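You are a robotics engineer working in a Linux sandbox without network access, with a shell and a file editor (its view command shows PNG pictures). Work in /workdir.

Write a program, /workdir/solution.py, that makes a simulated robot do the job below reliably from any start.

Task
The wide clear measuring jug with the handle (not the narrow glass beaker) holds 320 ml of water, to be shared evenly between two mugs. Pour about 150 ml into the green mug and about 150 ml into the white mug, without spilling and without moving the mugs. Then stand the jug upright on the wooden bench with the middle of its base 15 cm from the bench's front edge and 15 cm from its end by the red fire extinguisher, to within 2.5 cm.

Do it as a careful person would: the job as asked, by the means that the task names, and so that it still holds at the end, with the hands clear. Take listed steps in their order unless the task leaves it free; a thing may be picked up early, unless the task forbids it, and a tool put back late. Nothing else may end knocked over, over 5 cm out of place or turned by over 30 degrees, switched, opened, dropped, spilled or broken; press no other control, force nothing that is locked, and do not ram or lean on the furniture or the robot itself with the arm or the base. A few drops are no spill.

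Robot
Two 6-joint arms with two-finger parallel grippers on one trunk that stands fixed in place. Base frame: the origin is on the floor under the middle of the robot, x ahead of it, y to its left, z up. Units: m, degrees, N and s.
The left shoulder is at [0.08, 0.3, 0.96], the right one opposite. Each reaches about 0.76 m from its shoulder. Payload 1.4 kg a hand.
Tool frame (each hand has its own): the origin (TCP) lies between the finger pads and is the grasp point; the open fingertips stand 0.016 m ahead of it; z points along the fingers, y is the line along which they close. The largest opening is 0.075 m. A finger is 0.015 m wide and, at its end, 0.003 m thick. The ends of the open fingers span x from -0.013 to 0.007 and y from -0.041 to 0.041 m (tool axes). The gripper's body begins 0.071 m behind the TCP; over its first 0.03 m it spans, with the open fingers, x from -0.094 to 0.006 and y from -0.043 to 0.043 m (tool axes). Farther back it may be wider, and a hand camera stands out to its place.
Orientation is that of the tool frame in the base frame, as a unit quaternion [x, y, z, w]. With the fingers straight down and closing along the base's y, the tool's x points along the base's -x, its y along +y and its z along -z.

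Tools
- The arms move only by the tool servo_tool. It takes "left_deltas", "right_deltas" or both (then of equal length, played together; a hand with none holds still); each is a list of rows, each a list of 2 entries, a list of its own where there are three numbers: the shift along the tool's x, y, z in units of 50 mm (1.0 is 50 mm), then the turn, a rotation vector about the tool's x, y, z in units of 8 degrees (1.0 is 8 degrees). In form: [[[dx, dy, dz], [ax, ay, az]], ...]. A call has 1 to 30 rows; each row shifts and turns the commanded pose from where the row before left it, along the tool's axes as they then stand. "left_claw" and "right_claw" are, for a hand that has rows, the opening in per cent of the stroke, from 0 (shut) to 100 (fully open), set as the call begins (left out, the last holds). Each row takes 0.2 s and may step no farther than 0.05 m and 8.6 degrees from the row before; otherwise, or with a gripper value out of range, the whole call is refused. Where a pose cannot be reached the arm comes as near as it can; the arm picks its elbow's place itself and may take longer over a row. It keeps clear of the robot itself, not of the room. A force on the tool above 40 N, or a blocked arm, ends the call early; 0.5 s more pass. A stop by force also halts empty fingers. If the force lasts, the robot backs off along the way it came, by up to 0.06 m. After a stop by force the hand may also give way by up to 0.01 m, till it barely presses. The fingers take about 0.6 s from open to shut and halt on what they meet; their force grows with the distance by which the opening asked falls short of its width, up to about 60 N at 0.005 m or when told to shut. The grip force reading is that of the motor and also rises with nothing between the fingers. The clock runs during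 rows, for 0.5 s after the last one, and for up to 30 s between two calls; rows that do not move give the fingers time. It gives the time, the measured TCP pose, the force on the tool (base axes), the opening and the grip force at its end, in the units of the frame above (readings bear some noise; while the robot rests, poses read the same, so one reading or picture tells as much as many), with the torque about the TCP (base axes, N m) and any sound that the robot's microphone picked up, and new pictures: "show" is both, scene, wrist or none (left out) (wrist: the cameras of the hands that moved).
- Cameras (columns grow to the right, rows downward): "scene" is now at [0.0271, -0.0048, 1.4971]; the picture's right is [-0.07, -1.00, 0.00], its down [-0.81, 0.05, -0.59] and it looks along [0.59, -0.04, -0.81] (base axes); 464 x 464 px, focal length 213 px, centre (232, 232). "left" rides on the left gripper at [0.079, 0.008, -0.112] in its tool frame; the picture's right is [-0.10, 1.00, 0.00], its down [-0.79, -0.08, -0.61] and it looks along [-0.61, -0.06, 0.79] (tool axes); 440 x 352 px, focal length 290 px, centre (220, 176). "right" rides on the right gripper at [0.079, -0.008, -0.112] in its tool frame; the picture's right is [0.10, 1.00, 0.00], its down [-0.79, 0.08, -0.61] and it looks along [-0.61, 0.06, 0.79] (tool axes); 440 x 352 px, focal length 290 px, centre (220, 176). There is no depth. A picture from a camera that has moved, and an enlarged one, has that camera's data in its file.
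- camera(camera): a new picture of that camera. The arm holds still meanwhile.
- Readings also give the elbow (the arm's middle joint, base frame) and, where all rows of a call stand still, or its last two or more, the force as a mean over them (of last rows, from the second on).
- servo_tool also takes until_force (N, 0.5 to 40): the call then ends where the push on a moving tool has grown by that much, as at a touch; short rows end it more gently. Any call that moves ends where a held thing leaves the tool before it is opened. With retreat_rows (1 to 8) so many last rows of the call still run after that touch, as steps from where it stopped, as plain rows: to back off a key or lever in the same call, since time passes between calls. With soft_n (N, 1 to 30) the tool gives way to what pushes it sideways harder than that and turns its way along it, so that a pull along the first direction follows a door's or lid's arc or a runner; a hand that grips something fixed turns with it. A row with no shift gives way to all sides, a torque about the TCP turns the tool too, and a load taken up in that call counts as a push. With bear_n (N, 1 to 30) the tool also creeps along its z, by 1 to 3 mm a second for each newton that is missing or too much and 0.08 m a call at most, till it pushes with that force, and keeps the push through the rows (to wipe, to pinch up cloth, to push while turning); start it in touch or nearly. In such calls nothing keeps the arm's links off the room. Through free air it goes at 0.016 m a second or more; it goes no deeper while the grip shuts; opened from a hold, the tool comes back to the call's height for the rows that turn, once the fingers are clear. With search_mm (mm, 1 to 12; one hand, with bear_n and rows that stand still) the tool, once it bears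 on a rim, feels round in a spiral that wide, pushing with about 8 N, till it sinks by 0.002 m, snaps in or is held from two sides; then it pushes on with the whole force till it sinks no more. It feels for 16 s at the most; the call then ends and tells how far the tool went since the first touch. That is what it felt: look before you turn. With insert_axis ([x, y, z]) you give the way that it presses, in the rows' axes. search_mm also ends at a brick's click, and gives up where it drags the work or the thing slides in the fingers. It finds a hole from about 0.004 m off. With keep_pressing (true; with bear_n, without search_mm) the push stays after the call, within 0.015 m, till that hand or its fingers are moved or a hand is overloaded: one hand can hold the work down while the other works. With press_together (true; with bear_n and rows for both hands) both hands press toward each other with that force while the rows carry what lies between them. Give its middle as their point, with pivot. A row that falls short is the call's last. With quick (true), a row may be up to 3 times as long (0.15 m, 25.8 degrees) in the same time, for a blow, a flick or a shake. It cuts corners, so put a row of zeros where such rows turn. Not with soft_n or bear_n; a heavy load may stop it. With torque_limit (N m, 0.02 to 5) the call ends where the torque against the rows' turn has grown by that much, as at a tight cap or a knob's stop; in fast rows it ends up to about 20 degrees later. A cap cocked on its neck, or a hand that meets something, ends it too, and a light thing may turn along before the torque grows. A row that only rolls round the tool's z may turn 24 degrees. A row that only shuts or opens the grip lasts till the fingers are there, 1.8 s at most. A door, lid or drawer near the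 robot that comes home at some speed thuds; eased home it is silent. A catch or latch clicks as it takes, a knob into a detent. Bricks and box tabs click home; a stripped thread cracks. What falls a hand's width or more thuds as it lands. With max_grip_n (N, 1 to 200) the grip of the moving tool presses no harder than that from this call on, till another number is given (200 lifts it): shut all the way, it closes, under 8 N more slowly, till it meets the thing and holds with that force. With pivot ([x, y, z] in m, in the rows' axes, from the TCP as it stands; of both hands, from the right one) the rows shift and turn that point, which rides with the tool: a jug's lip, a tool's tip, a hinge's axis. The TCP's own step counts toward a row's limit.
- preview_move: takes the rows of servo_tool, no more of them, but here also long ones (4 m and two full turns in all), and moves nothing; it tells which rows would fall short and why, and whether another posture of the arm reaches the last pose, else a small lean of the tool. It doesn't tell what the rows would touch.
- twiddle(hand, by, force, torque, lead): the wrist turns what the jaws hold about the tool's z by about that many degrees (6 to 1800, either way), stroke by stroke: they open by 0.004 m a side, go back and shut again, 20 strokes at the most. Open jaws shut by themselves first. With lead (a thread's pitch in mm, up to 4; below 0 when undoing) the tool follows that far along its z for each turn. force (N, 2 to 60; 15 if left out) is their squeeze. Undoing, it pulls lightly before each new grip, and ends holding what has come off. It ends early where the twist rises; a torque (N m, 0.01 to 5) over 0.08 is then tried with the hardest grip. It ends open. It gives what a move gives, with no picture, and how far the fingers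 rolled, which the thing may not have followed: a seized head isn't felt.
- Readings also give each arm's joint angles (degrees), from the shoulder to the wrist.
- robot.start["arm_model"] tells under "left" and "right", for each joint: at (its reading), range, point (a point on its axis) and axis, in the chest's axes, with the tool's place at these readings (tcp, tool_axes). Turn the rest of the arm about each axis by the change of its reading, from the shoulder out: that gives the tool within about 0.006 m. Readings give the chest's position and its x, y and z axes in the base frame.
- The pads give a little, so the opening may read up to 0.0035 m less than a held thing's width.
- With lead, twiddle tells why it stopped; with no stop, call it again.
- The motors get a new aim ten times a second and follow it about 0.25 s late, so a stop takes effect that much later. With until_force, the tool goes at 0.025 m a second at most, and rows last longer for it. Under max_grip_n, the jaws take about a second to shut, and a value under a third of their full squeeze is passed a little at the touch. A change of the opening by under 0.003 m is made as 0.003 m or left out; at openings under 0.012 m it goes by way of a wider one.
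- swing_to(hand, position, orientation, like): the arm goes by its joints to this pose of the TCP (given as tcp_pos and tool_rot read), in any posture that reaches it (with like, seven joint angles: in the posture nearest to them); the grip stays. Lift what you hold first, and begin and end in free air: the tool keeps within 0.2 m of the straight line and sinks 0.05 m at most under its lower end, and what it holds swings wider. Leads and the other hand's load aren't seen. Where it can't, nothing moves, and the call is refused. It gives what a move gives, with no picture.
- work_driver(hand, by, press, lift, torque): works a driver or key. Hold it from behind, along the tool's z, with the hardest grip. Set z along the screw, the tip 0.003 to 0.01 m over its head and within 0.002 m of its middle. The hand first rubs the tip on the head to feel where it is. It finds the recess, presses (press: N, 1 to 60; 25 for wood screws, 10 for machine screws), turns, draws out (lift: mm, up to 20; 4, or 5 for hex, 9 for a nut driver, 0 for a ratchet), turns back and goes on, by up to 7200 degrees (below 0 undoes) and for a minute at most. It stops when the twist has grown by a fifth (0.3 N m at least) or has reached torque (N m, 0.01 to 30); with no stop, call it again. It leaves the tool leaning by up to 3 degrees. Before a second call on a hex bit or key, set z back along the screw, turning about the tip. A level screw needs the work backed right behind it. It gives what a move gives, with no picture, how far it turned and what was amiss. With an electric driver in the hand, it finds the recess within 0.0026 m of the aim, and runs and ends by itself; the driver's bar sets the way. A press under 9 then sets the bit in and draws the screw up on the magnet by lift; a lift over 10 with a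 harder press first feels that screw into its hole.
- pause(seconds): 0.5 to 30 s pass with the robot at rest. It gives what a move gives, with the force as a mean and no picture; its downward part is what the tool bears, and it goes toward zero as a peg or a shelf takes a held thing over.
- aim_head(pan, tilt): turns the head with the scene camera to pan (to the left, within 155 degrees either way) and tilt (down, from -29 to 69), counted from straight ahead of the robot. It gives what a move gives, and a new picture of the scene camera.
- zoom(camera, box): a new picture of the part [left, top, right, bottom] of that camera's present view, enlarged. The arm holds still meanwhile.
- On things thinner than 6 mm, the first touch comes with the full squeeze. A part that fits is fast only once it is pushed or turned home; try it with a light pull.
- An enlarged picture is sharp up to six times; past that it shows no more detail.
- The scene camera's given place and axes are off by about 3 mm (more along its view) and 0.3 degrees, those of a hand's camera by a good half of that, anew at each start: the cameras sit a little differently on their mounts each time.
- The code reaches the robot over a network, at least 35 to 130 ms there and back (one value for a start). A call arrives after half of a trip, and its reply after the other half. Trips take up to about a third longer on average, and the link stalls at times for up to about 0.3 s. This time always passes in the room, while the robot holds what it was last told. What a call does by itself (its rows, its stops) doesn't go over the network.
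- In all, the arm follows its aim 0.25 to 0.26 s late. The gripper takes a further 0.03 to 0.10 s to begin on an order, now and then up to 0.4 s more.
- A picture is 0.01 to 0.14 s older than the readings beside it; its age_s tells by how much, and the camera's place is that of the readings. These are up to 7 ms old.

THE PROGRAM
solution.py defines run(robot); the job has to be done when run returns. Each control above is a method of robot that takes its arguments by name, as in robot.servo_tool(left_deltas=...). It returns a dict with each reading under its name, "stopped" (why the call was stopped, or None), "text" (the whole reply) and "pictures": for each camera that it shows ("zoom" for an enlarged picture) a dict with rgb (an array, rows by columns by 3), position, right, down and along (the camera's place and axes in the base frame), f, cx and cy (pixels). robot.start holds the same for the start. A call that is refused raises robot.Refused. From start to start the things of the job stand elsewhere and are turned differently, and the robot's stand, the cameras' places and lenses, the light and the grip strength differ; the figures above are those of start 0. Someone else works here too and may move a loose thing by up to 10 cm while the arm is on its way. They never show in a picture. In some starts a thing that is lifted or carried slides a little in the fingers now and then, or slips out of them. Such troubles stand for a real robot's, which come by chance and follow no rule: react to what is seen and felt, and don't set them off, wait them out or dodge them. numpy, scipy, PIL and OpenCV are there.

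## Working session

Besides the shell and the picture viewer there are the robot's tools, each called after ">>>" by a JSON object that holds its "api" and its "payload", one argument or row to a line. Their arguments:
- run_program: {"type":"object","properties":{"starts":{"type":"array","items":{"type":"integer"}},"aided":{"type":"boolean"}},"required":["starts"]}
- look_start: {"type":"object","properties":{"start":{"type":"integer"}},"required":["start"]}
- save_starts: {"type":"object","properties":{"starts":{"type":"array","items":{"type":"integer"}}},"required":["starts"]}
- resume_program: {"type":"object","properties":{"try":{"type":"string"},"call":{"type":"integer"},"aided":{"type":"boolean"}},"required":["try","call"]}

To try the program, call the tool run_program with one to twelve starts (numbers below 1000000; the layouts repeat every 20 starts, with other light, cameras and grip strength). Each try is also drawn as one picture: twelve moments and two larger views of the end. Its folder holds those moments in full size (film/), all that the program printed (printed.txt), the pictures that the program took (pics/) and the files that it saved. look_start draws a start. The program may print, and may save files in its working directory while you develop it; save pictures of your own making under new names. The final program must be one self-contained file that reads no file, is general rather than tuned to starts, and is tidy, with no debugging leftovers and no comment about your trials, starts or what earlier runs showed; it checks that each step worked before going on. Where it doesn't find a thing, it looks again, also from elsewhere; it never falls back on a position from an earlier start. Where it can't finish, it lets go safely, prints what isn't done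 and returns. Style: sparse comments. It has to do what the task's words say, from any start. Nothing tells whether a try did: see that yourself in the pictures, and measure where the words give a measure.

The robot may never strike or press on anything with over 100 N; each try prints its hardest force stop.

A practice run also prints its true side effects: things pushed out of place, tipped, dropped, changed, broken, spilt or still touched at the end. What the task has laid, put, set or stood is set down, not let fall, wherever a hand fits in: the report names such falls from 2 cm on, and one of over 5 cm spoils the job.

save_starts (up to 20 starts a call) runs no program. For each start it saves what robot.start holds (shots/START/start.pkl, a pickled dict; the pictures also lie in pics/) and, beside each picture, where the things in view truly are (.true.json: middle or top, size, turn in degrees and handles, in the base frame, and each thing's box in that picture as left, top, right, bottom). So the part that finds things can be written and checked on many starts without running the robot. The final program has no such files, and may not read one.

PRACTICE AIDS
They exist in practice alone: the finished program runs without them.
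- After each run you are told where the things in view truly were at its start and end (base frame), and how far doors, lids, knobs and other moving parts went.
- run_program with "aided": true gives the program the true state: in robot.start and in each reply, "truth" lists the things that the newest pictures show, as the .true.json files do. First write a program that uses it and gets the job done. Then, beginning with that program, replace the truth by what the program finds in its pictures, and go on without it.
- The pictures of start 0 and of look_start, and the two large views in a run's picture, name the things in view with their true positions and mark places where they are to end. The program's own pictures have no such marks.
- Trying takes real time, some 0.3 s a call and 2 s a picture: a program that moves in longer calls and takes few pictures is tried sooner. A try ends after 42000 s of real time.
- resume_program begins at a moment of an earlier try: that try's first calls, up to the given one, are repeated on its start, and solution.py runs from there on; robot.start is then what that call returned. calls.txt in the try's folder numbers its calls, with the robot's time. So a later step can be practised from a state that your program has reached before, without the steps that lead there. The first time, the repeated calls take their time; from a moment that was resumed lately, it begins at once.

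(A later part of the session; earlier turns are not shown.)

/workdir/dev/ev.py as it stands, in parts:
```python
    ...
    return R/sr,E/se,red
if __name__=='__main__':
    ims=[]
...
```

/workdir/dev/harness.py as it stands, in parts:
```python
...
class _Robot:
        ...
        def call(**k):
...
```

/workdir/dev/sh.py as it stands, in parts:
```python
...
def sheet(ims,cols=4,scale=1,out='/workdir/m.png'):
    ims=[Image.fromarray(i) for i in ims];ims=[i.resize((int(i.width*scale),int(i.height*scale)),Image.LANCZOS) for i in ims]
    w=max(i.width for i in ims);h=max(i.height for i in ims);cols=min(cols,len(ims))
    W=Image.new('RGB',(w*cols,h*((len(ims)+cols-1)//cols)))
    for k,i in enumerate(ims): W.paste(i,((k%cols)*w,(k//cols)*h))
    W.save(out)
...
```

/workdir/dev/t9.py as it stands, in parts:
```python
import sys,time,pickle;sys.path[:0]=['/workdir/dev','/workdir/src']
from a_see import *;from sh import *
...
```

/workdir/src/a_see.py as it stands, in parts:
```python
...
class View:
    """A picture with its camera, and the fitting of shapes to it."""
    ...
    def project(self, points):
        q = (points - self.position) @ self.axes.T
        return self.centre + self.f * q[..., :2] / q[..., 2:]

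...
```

>>> {"api": "run_program", "payload": {
  "starts": [14],
  "aided": true
}}

```text
start 14: the program ran to its end; ended at 200 s after 104 calls; force stops 0; side effects: none; picture: runs/011_start14/film.png
truly, at the start (base frame, m): measuring jug middle [0.603, 0.257, 0.932], turned 90.0 degrees; mug middle [0.574, 0.085, 0.907], turned -113.0 degrees; mug middle [0.584, -0.078, 0.907], turned -122.0 degrees; wash bench top [0.79, 0.16, 0.86], turned -90.0 degrees; teaspoon middle [0.66, 0.5, 0.867], turned -180.0 degrees; kettle switch middle [0.803, -0.177, 0.898], turned to 0.0 degrees (shut 0.0, open 14.0); nozzle rig hood middle [0.789, 0.321, 1.051], turned to -0.0 degrees (shut 0.0, open 100.0)
truly, at the end (base frame, m): measuring jug middle [0.644, -0.237, 0.932], turned 29.0 degrees; mug middle [0.574, 0.085, 0.907], turned -113.0 degrees; mug middle [0.584, -0.078, 0.907], turned -122.0 degrees; wash bench top [0.79, 0.16, 0.86], turned -90.0 degrees; lab beaker middle [0.58, 0.4, 0.907], turned 90.0 degrees; spray nozzle middle [0.56, 0.53, 0.875], turned 90.0 degrees; teaspoon middle [0.66, 0.5, 0.867], turned -180.0 degrees; spray nozzle middle [0.56, 0.65, 0.875], turned 90.0 degrees; nozzle rig hood middle [0.789, 0.321, 1.051], turned to -0.0 degrees (shut 0.0, open 100.0)
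truly, parts that move: kettle switch turns from 0 (shut) to 14 (open) degrees: 0 at the start, 0 to 0 on the way, 0 at the end; nozzle rig hood turns from 0 (shut) to 100 (open) degrees: -0 at the start, -0 to -0 on the way, -0 at the end; nozzle rig pump button slides from 0 (shut) to 4 (open) mm: -0 at the start, -0 to -0 on the way, -0 at the end; ultrasonic bath timer dial turns from 0 (shut) to 90 (open) degrees: 0 at the start, 0 to 0 on the way, 0 at the end; ultrasonic bath start button slides from 0 (shut) to 4 (open) mm: -0 at the start, -0 to -0 on the way, -0 at the end; kettle lid turns from 0 (shut) to 82 (open) degrees: -0 at the start, -0 to -0 on the way, -0 at the end
green mug: 131.80944677217664 ml at a tilt of 67.1
green mug: 160.67282927703292 ml at a tilt of 67.8
white mug: 143.35479977411916 ml at a tilt of 82.0
jug: 2 mm from its place
FINAL [('green', np.float64(159.71071652687104)), ('white', np.float64(142.39268702395728))] time 197.2 cpu 48
```

```bash
cd /workdir; cat runs/011_start14/dbg.txt | cut -c1-230
```

```text
  1    3.2 left 13 err [0.3 0.  0.8] [ 0.1  0.3 -0. ] w 0.0750 
  2    6.5 right 14 err [-0.1 -0.2 -1.9] [0.1 0.7 0. ] w 0.0750 
  5    7.6 FIT fitted<find_mug<survey mug score 0.74 at [583.2 108.8 859.1] moved [-0.8 -3.2 -0.9] [0. 0. 0.] tilt 0.0 yaw 0.0 
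  7    7.6 FIT fitted<find_mug<survey mug score 0.86 at [591.5 -55.1 862.4] moved [-4.5  0.9  2.4] [ 0. -0. -0.] tilt 0.0 yaw -0.0 
  9    7.6 GOAL [ 627.9 -237.6  860.8]
 11    7.6 FIT fitted<<genexpr><find_jug jug score 1.67 at [602.8 249.3 861.7] moved [-0.3 -3.5  0.5] [ 0.3 -0.1  0.9] tilt 0.3 yaw 0.9 TRUE dc [-0.6  7.2  2.3] tilt 0
 12   16.1 left 9 err [-4.4  1.1 -2.8] [-0.2 -0.1  0. ] w 0.0307 
 13   17.3 left 2 err [2.  0.5 1.5] [-0.  -0.3 -0. ] w 0.0307 
 14   18.2 left 2 err [ 1.1 -0.7  0.4] [-0.1 -0.  -0.1] w 0.0307 
 15   18.2 FIT fitted<find_jug<take_by_handle jug score 1.63 at [602.7 249.2 861.8] moved [-0.4 -0.9 -0.3] [ 0.3 -0.1  0. ] tilt 0.3 yaw 1.0 TRUE dc [-0.7  7.1  2.4] tilt 0
 16   18.2 FIT hand_error<g<take_by_handle jug score 0.83 at [601.8 241.2 838.6] moved [ 10.4 -12.3 -25.9] [ 1.6  5.9 -2.8] tilt 6.1 yaw -1.8 TRUE dc [  6.7  -2.7 -20.9] tilt 0
 16   18.2 HANDERR (array([-19.7,   6. ,   7.4]), array([-1.6, -5.9,  2.8]))
 17   22.6 left 5 err [2.5 2.6 5.3] [ 0.3 -0.4  0.4] w 0.0307 
 18   23.5 left 2 err [ 0.  -0.7  0.6] [ 0.1 -0.1  0.1] w 0.0307 
 19   23.5 FIT fitted<find_jug<take_by_handle jug score 1.61 at [602.9 249.3 861.6] moved [-0.  -0.7 -0.6] [ 0.3 -0.1  0. ] tilt 0.3 yaw 1.0 TRUE dc [-0.5  7.2  2.2] tilt 0
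 20   23.5 FIT hand_error<g<take_by_handle jug score 0.70 at [603.6 241.1 837.8] moved [-3.4  0.3 -5.4] [-0.6 -1.8  3.1] tilt 4.2 yaw 1.3 TRUE dc [  5.5  -1.7 -21.6] tilt 0
 20   23.5 HANDERR (array([-8.9, 10.4, 17.8]), array([-0.9, -4.1, -0.3]))
 21   27.5 left 3 err [-0.9 -1.2 -0. ] [ 0.   0.1 -0.7] w 0.0307 
 22   30.3 left 11 err [-2.6  0.6 -4.8] [-0.   0.4  0.3] w 0.0307 
 23   31.2 left 2 err [-1.5  0.2 -4.6] [-0.   0.7  0.3] w 0.0307 
 24   32.2 left 2 err [-1.1  0.3 -4.1] [-0.   0.8  0.2] w 0.0307 
 25   34.3 left 7 err [0.7 0.3 1.3] [ 0.1 -0.2 -0.1] w 0.0099 
 26   37.3 left 12 err [-11.7  -0.7 -54.6] [ 1.6  8.8 -0.2] w 0.0099 tilt 4.0 base z 14
 27   37.3 FIT sight<lift<do jug score 1.37 at [586.8 245.1 871.7] moved [-2.4 -4.7 -4.5] [ 1.   0.6 -4.4] tilt 4.4 yaw -3.6 TRUE dc [0.2 7.4 0.9] tilt 5
 28   41.5 left 9 err [ 4.5  3.  -4.4] [-0.1  0.7 -0.4] w 0.0099 tilt 0.7 base z 57
 29   43.9 left 9 err [ 6.2 -4.   1.3] [-0.7 -0.8  0.6] w 0.0099 tilt 1.0 base z 127
 30   43.9 FIT sight<lift<do jug score 1.51 at [587.9 244.7 989.3] moved [-0.9 -0.5  0.8] [ 0.4  0.  -0.4] tilt 0.8 yaw -4.7 TRUE dc [-0.8  7.3  1.8] tilt 1
 31   43.9 FIT fitted<find_mug<pour mug score 0.75 at [583.2 108.9 859. ] moved [ 0.1  0.1 -0.1] [ 0. -0.  0.] tilt 0.0 yaw 0.0 
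 32   51.1 left 19 err [-1.   1.3 12.9] [ 0.  -0.4 -0.4] w 0.0099 tilt 34.1 base z 109 lip [ 1.8 26.2 96. ]
 33   51.1 FIT sight<pour<do jug score 1.30 at [606.4 281.3 969.2] moved [4.4 9.  0.8] [-0.6 -0.5  1.9] tilt 33.6 yaw -6.5 TRUE dc [-0.9  6.3  2. ] tilt 33
 34   55.3 left 10 err [0.8 0.2 1.9] [ 0.2 -0.3 -0.3] w 0.0099 tilt 42.3 base z 82 lip [ 3.8 25.1 48.5]
 35   55.3 FIT sight<pour<do jug score 1.03 at [606.7 283.4 943.8] moved [-1.1  1.4  0.1] [0.4 0.2 0.4] tilt 42.6 yaw -8.0 TRUE dc [-2.5  6.9  3.5] tilt 42
 36   55.3 FIT fitted<find_mug<pour mug score 0.76 at [583.2 108.8 859. ] moved [-0.  -0.1  0. ] [0. 0. 0.] tilt 0.0 yaw 0.0 
 37   60.6 left 10 err [ 0.2 -1.1  1.4] [ 0.1 -0.1  0.1] w 0.0098 tilt 50.2 base z 79 lip [ 3.3 17.8 24.9]
 38   60.6 FIT sight<pour<do jug score 1.03 at [610.9 282.7 935.8] moved [ 4.2  2.3 -1.4] [-1.1 -0.   0.5] tilt 49.1 yaw -7.4 TRUE dc [0.8 7.3 0.8] tilt 49
 39   68.7 left 30 err [ 3.6 -0.3  0.8] [ 0.  -1.  -0.3] w 0.0098 tilt 67.1 base z 116 lip [ 7.3 16.5 14.3]
 41   71.9 left 8 err [ 2.7 -4.3  6.1] [-0.1 -1.5  0.3] w 0.0098 tilt 51.2 base z 96 lip [ 8.6 16.  38.6]
 43   73.5 FIT fitted<find_mug<pour mug score 0.75 at [583.1 108.8 859.2] moved [-0.  -0.   0.1] [ 0.  0. -0.] tilt 0.0 yaw -0.0 
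 43   73.5 WATER 131.80944677217664
 44   81.2 left 30 err [-2.7  4.7  5.2] [-0.5 -0.2  0.2] w 0.0098 tilt 67.8 base z 123 lip [ 0.4 20.1 19.3]
 46   84.4 left 8 err [ 1.8 -3.7 -2.9] [ 0.4 -0.2  0.1] w 0.0097 tilt 52.3 base z 89 lip [ 5.3 17.4 28.7]
 48   85.9 FIT fitted<find_mug<pour mug score 0.73 at [583.4 108.8 858.8] moved [ 0.3  0.  -0.3] [0. 0. 0.] tilt 0.0 yaw 0.0 
 48   85.9 WATER 160.67282927703292
 49   89.7 left 9 err [-3.6  0.9 -8.9] [ 0.1  1.4 -0.3] w 0.0097 tilt 38.2 base z 87 lip [-2.2 25.8 64.6]
 50   89.7 FIT fitted<find_mug<pour mug score 0.86 at [591.3 -55.  862.6] moved [-0.2  0.1  0.1] [ 0. -0. -0.] tilt 0.0 yaw -0.0 
 51   96.1 left 22 err [ 4.   1.4 10.3] [ 0.8 -1.9  0.1] w 0.0098 tilt 45.1 base z 187 lip [ 15.7  25.4 142.7]
 52   96.1 FIT sight<pour<do jug score 1.10 at [ 659.6  105.9 1049.7] moved [-4.9 -6.  -1.3] [ 1.1 -0.3  0.1] tilt 46.3 yaw -21.7 TRUE dc [-1.2  6.7  0.8] tilt 46
 53  100.5 left 10 err [ 0.5 -0.1 -0.4] [ 0.1  0.4 -0. ] w 0.0098 tilt 51.7 base z 161 lip [ 9.2 23.2 98.4]
 54  100.5 FIT sight<pour<do jug score 1.03 at [ 657.4  114.7 1020.1] moved [1.3 0.5 1.1] [-0.8  0.1  0.9] tilt 50.8 yaw -20.9 TRUE dc [-2.   6.1  1.8] tilt 51
 55  100.5 FIT fitted<find_mug<pour mug score 0.85 at [591.1 -55.1 862.8] moved [-0.2 -0.1  0.2] [ 0. -0.  0.] tilt 0.0 yaw 0.0 
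 56  106.1 left 10 err [-0.9  0.7  6.2] [-0.3 -0.7  0.1] w 0.0098 tilt 59.7 base z 156 lip [ 9.8 23.3 71. ]
 57  106.1 FIT sight<pour<do jug score 0.83 at [ 660.4  118.7 1016.1] moved [0.9 1.6 0.9] [0.  1.1 0.2] tilt 59.3 yaw -21.5 TRUE dc [-0.4  5.8  1.3] tilt 60
 58  114.5 left 30 err [ 1.5 -0.3  9. ] [-0.6 -1.9  0. ] w 0.0097 tilt 82.0 base z 168 lip [12.5 13.6 21.9]
 60  117.7 left 8 err [  1.6  -5.5 -12.6] [ 0.9  0.5 -0.2] w 0.0097 tilt 66.6 base z 149 lip [ 9.5 19.7 45.4]
 62  119.3 FIT fitted<find_mug<pour mug score 0.84 at [591.  -55.1 862.9] moved [-0.1 -0.   0.1] [ 0. -0.  0.] tilt 0.0 yaw 0.0 
 62  119.3 WATER 143.35479977411916
 63  122.9 left 9 err [ 0.1 -0.  -1.1] [-0.   0.1  0.1] w 0.0097 tilt 51.7 base z 180 lip [  9.4  23.1 117.6]
 64  127.1 left 18 err [-2.6  5.1 11. ] [ 0.6 -0.6 -0.2] w 0.0097 tilt 0.8 base z 150
 65  130.0 left 12 err [-2.   2.1  3.3] [ 0.6 -0.7 -0.2] w 0.0097 tilt 1.0 base z 102
 66  130.0 FIT sight<hand_over<do jug score 1.37 at [375.7  -9.8 969.7] moved [-12.  -10.3   5.5] [-0.5 -2.6 -2.1] tilt 3.4 yaw -32.4 TRUE dc [ 0.6  7.1 -0.5] tilt 3
 67  133.2 left 3 err [-2.3 -0.2  3.6] [-0.6 -0.5 -0. ] w 0.0097 tilt 0.8 base z 104
 68  133.2 FIT sight<hand_over<do jug score 1.47 at [378.5  -2.1 963.6] moved [-2.1 -0.4 -1.5] [-0.  -0.5 -0.9] tilt 1.2 yaw -31.0 TRUE dc [ 1.1  6.8 -1. ] tilt 1
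 69  138.4 right 14 err [ 0.8 -0.8  1. ] [-0.1 -0.6  0. ] w 0.0449 
 70  140.8 right 9 err [-2.4 -1.2 -0.9] [-0.6  0.3  0.2] w 0.0449 
 71  141.7 right 2 err [ 0.1 -0.   0.2] [0.  0.  0.2] w 0.0449 
 72  143.5 right 6 err [1.2 2.3 1.7] [ 0.3 -0.1 -0.4] w 0.0449 
 73  144.4 right 2 err [-0.2  0.9  1.2] [ 0.3 -0.1 -0. ] w 0.0449 
 74  144.4 FIT hand_error<g<take_by_rim jug score 0.51 at [377.6   6.7 989.4] moved [-3.2 -0.1 21.2] [ 4.1 -0.1 -1.8] tilt 3.6 yaw -32.8 TRUE dc [ 0.4 10.2 25.7] tilt 1
 74  144.4 HANDERR (array([  4.3,  -2.3, -18.6]), array([-4.1,  0.1,  1.8]))
 75  147.0 right 3 err [ 0.4 -0.5 -7.3] [-0.6  0.4  0.2] w 0.0449 
 76  148.0 right 2 err [0.4 0.  1.6] [ 0.3 -0.1 -0. ] w 0.0449 
 77  148.0 FIT hand_error<g<take_by_rim jug score 0.80 at [377.7   8.8 989.9] moved [-1.   1.6  0.6] [-0.3 -0.4 -0. ] tilt 3.5 yaw -32.8 TRUE dc [-0.  12.7 26.1] tilt 1
 77  148.0 HANDERR (array([  5.2,  -3.9, -19.2]), array([-3.7,  0.6,  1.8]))
 78  150.9 right 6 err [-1.1 -0.5  4.1] [ 0.9 -0.3  0. ] w 0.0449 
 79  151.9 right 2 err [-0.6 -0.3  2.9] [ 0.4 -0.3  0.2] w 0.0449 
 80  152.8 right 2 err [ 0.4 -0.9 -0.5] [-0.3  0.2 -0.2] w 0.0449 
 81  154.6 right 6 err [-1.2 -1.5 -4.4] [-0.7  0.5 -0.5] w 0.0449 
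 82  155.6 right 2 err [ 0.7  0.3 -1. ] [-0.3 -0.  -0.1] w 0.0449 
 83  158.5 right 12 err [0.5 0.8 8.3] [ 0.8 -0.5  0.2] w 0.0449 
 84  159.7 right 3 err [ 0.1  0.8 -3.1] [0.  0.1 0.2] w 0.0449 
 85  160.6 right 2 err [ 0.5  0.3 -3.1] [-0.1  0.1  0.2] w 0.0449 
 86  163.8 right 7 err [-0.4 -1.2  1.4] [-0.5 -0.1  0.1] w 0.0080 
 87  165.9 left 7 err [ 1.5 -0.2  4.6] [-1.3 -0.7  0.3] w 0.0295 
 88  168.7 left 11 err [ 5.  -2.5 16.9] [-1.8 -2.3 -0.3] w 0.0295 
 89  171.6 left 12 err [-3.6 -0.7 -2.1] [-0.2  0.3  0.5] w 0.0295 
 90  171.6 FIT sight<hand_over<do jug score 1.17 at [381.4  -0.4 960.6] moved [-1.2  5.2 -2.7] [-0.4 -0.3 -3.5] tilt 1.6 yaw -34.5 TRUE dc [0.6 6.6 0.1] tilt 2
 91  176.5 right 15 err [ -1.1  -1.2 -16.7] [-0.4  3.1 -0.7] w 0.0066 tilt 3.1 base z 108
 92  179.9 right 14 err [-1.8 -1.6  4.7] [-0.1 -0.9 -0.1] w 0.0066 tilt 0.9 base z 115
 93  179.9 FIT sight<set_down<do jug score 1.20 at [ 624.1 -226.   979.1] moved [-3.3  7.5  2.6] [1.9 0.1 1.1] tilt 2.0 yaw -58.9 TRUE dc [-1.7  8.6  0. ] tilt 2
 94  183.9 right 10 err [-1.2  2.9 -9. ] [0.8 1.5 0.4] w 0.0066 tilt 1.7 base z 22
 95  183.9 FIT sight<set_down<do jug score 1.22 at [ 623.2 -231.1  883. ] moved [0.3 2.5 0.3] [-0.1  0.  -0.4] tilt 1.6 yaw -60.1 TRUE dc [-1.7  8.7  0.2] tilt 2
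 96  186.6 right 4 err [-0.8  1.5 -2.3] [-0.1  0.3  0.1] w 0.0066 tilt 0.3 base z 8
 97  187.9 right 4 err [0.5 0.3 3. ] [-0.2 -0.5  0.1] w 0.0066 tilt 0.5 base z -0
 98  190.1 right 7 err [ 3.6 -0.8  4.3] [ 0.1 -1.4 -0. ] w 0.0336 
 99  192.8 right 11 err [ 2.3 -0.1 11.1] [-0.  -1.9  0. ] w 0.0336 
100  197.2 right 19 err [0.3 0.4 5.4] [ 0.5  0.1 -0. ] w 0.0336 
101  197.2 FIT fitted<find_jug<set_down jug score 1.47 at [ 628.3 -235.5  860.5] moved [ 0.7  1.2 -0.4] [0.3 0.1 0.1] tilt 0.3 yaw -59.9 TRUE dc [-2.3  8.8  1.1] tilt 0
103  197.2 FIT fitted<find_mug<run mug score 0.74 at [583.3 108.8 859. ] moved [-0.1 -0.   0.2] [ 0.  0. -0.] tilt 0.0 yaw -0.0 
103  197.2 WATER 159.71071652687104
104  197.2 FIT fitted<find_mug<run mug score 0.86 at [591.4 -55.1 862.6] moved [ 0.4  0.  -0.3] [ 0. -0.  0.] tilt 0.0 yaw 0.0 
104  197.2 WATER 142.39268702395728
```

View /workdir/runs/011_start14/film.png

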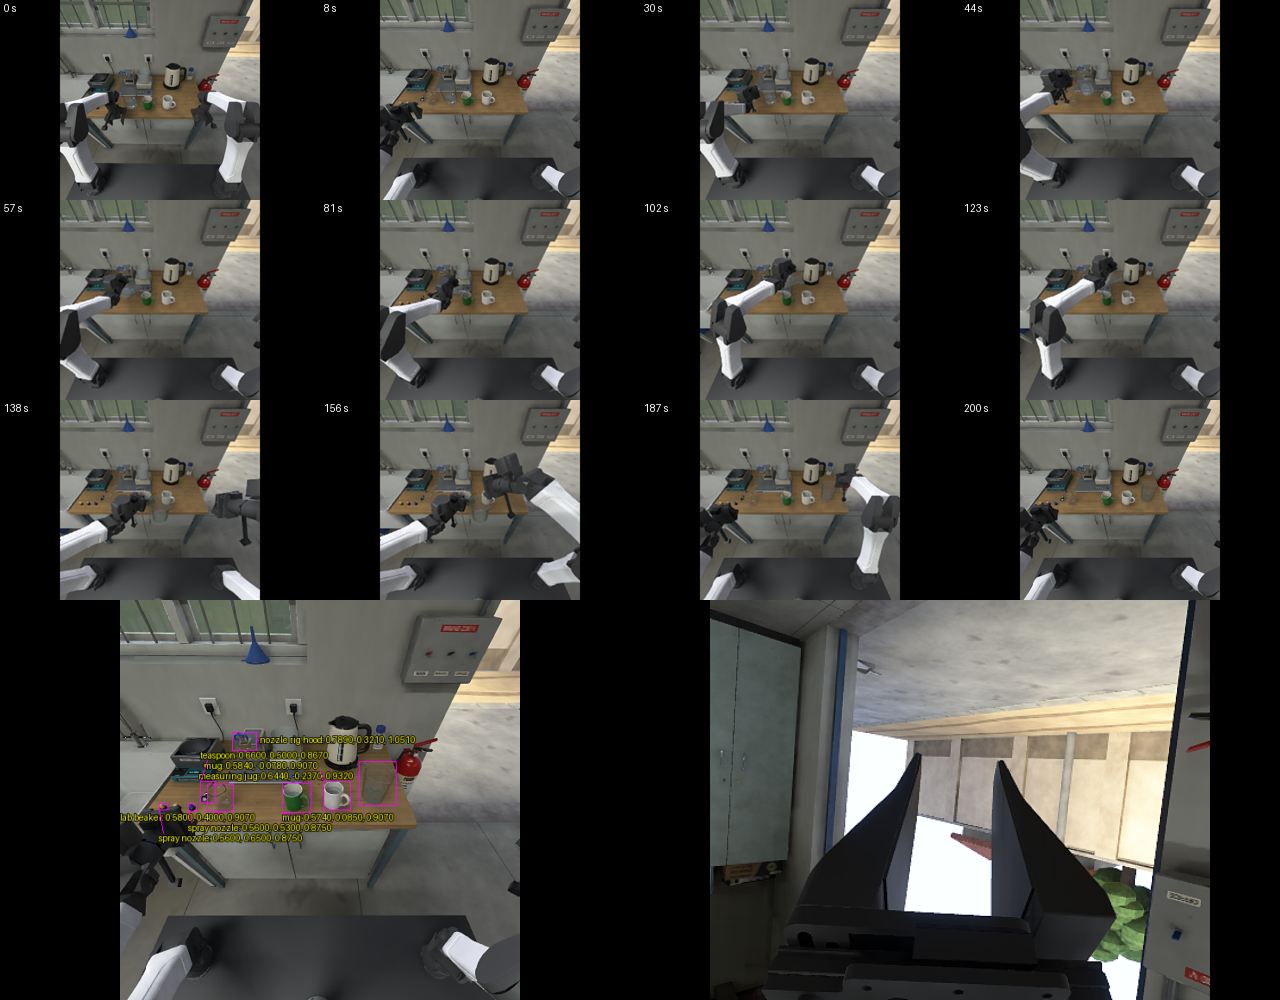

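```bash
cd /workdir
cat > dev/d.py <<'E'
import sys,pickle,glob;sys.path[:0]=['/workdir/dev','/workdir/src']
from a_see import *;from sh import sheet
def load(d): return pickle.load(open(glob.glob(f'/workdir/runs/{d}/dbg.pkl')[0],'rb'))
def draw(f):
    im=f['pic']['rgb'].copy()
    if 'fit' in f:
        v=View(f['pic']);O,R,sc=f['fit']
        for kind,P,w in globals()[f['shape']]((R.T@(v.position-O))[None]):
            c=dict(bright=(0,255,0),red=(0,255,255),edge=(255,255,0),dark=(255,0,255),step=(255,0,0))[kind]
            for u,w in v.project(O+P.reshape(-1,3)[::3 if kind=='red' else 1]@R.T)-.5: cv2.circle(im,(int(u*16),int(w*16)),10,c,-1,cv2.LINE_AA,4)
        cv2.putText(im,'%d %.2f'%(f['n'],sc),(4,16),0,.55,(255,255,0),1,cv2.LINE_AA)
    return im
if __name__=='__main__':
    ims=[];sel=sys.argv[2].split(',')
    for d in sorted(x for p in sys.argv[1].split(',') for x in glob.glob('/workdir/runs/'+p)):
        d=d.split('/')[-1]
        for f in load(d)['fits']:
            if str(f['n']) in sel and f['who'][0]!='puddle' or any(s in '<'.join(f['who']) for s in sel if not s.isdigit()):
                im=draw(f);cv2.putText(im,d,(200,16),0,.55,(255,255,0),1,cv2.LINE_AA);ims.append(im)
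    sheet(ims,int(sys.argv[3]) if len(sys.argv)>3 else 4,float(sys.argv[4]) if len(sys.argv)>4 else 1)
E
python3 dev/d.py 011_start14 16,20,38,43,48,57,62,66,74,77,90,puddle; ls -la runs/011_start14
```

```text
total 21592
drwxr-xr-x  4 agent agent     4096 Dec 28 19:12 .
drwxr-xr-x 15 agent agent     4096 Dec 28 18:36 ..
-rw-r--r--  1 agent agent     1974 Jan  1  1970 calls.txt
-rw-r--r--  1 agent agent 20981845 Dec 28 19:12 dbg.pkl
-rw-r--r--  1 agent agent    10071 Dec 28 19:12 dbg.txt
drwxr-xr-x  2 agent agent     4096 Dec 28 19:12 film
-rw-r--r--  1 agent agent  1050172 Jan  1  1970 film.png
drwxr-xr-x  2 agent agent     4096 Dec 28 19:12 pics
-rw-r--r--  1 agent agent      289 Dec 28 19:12 printed.txt
-rw-r--r--  1 agent agent    32955 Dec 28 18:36 solution.py
```

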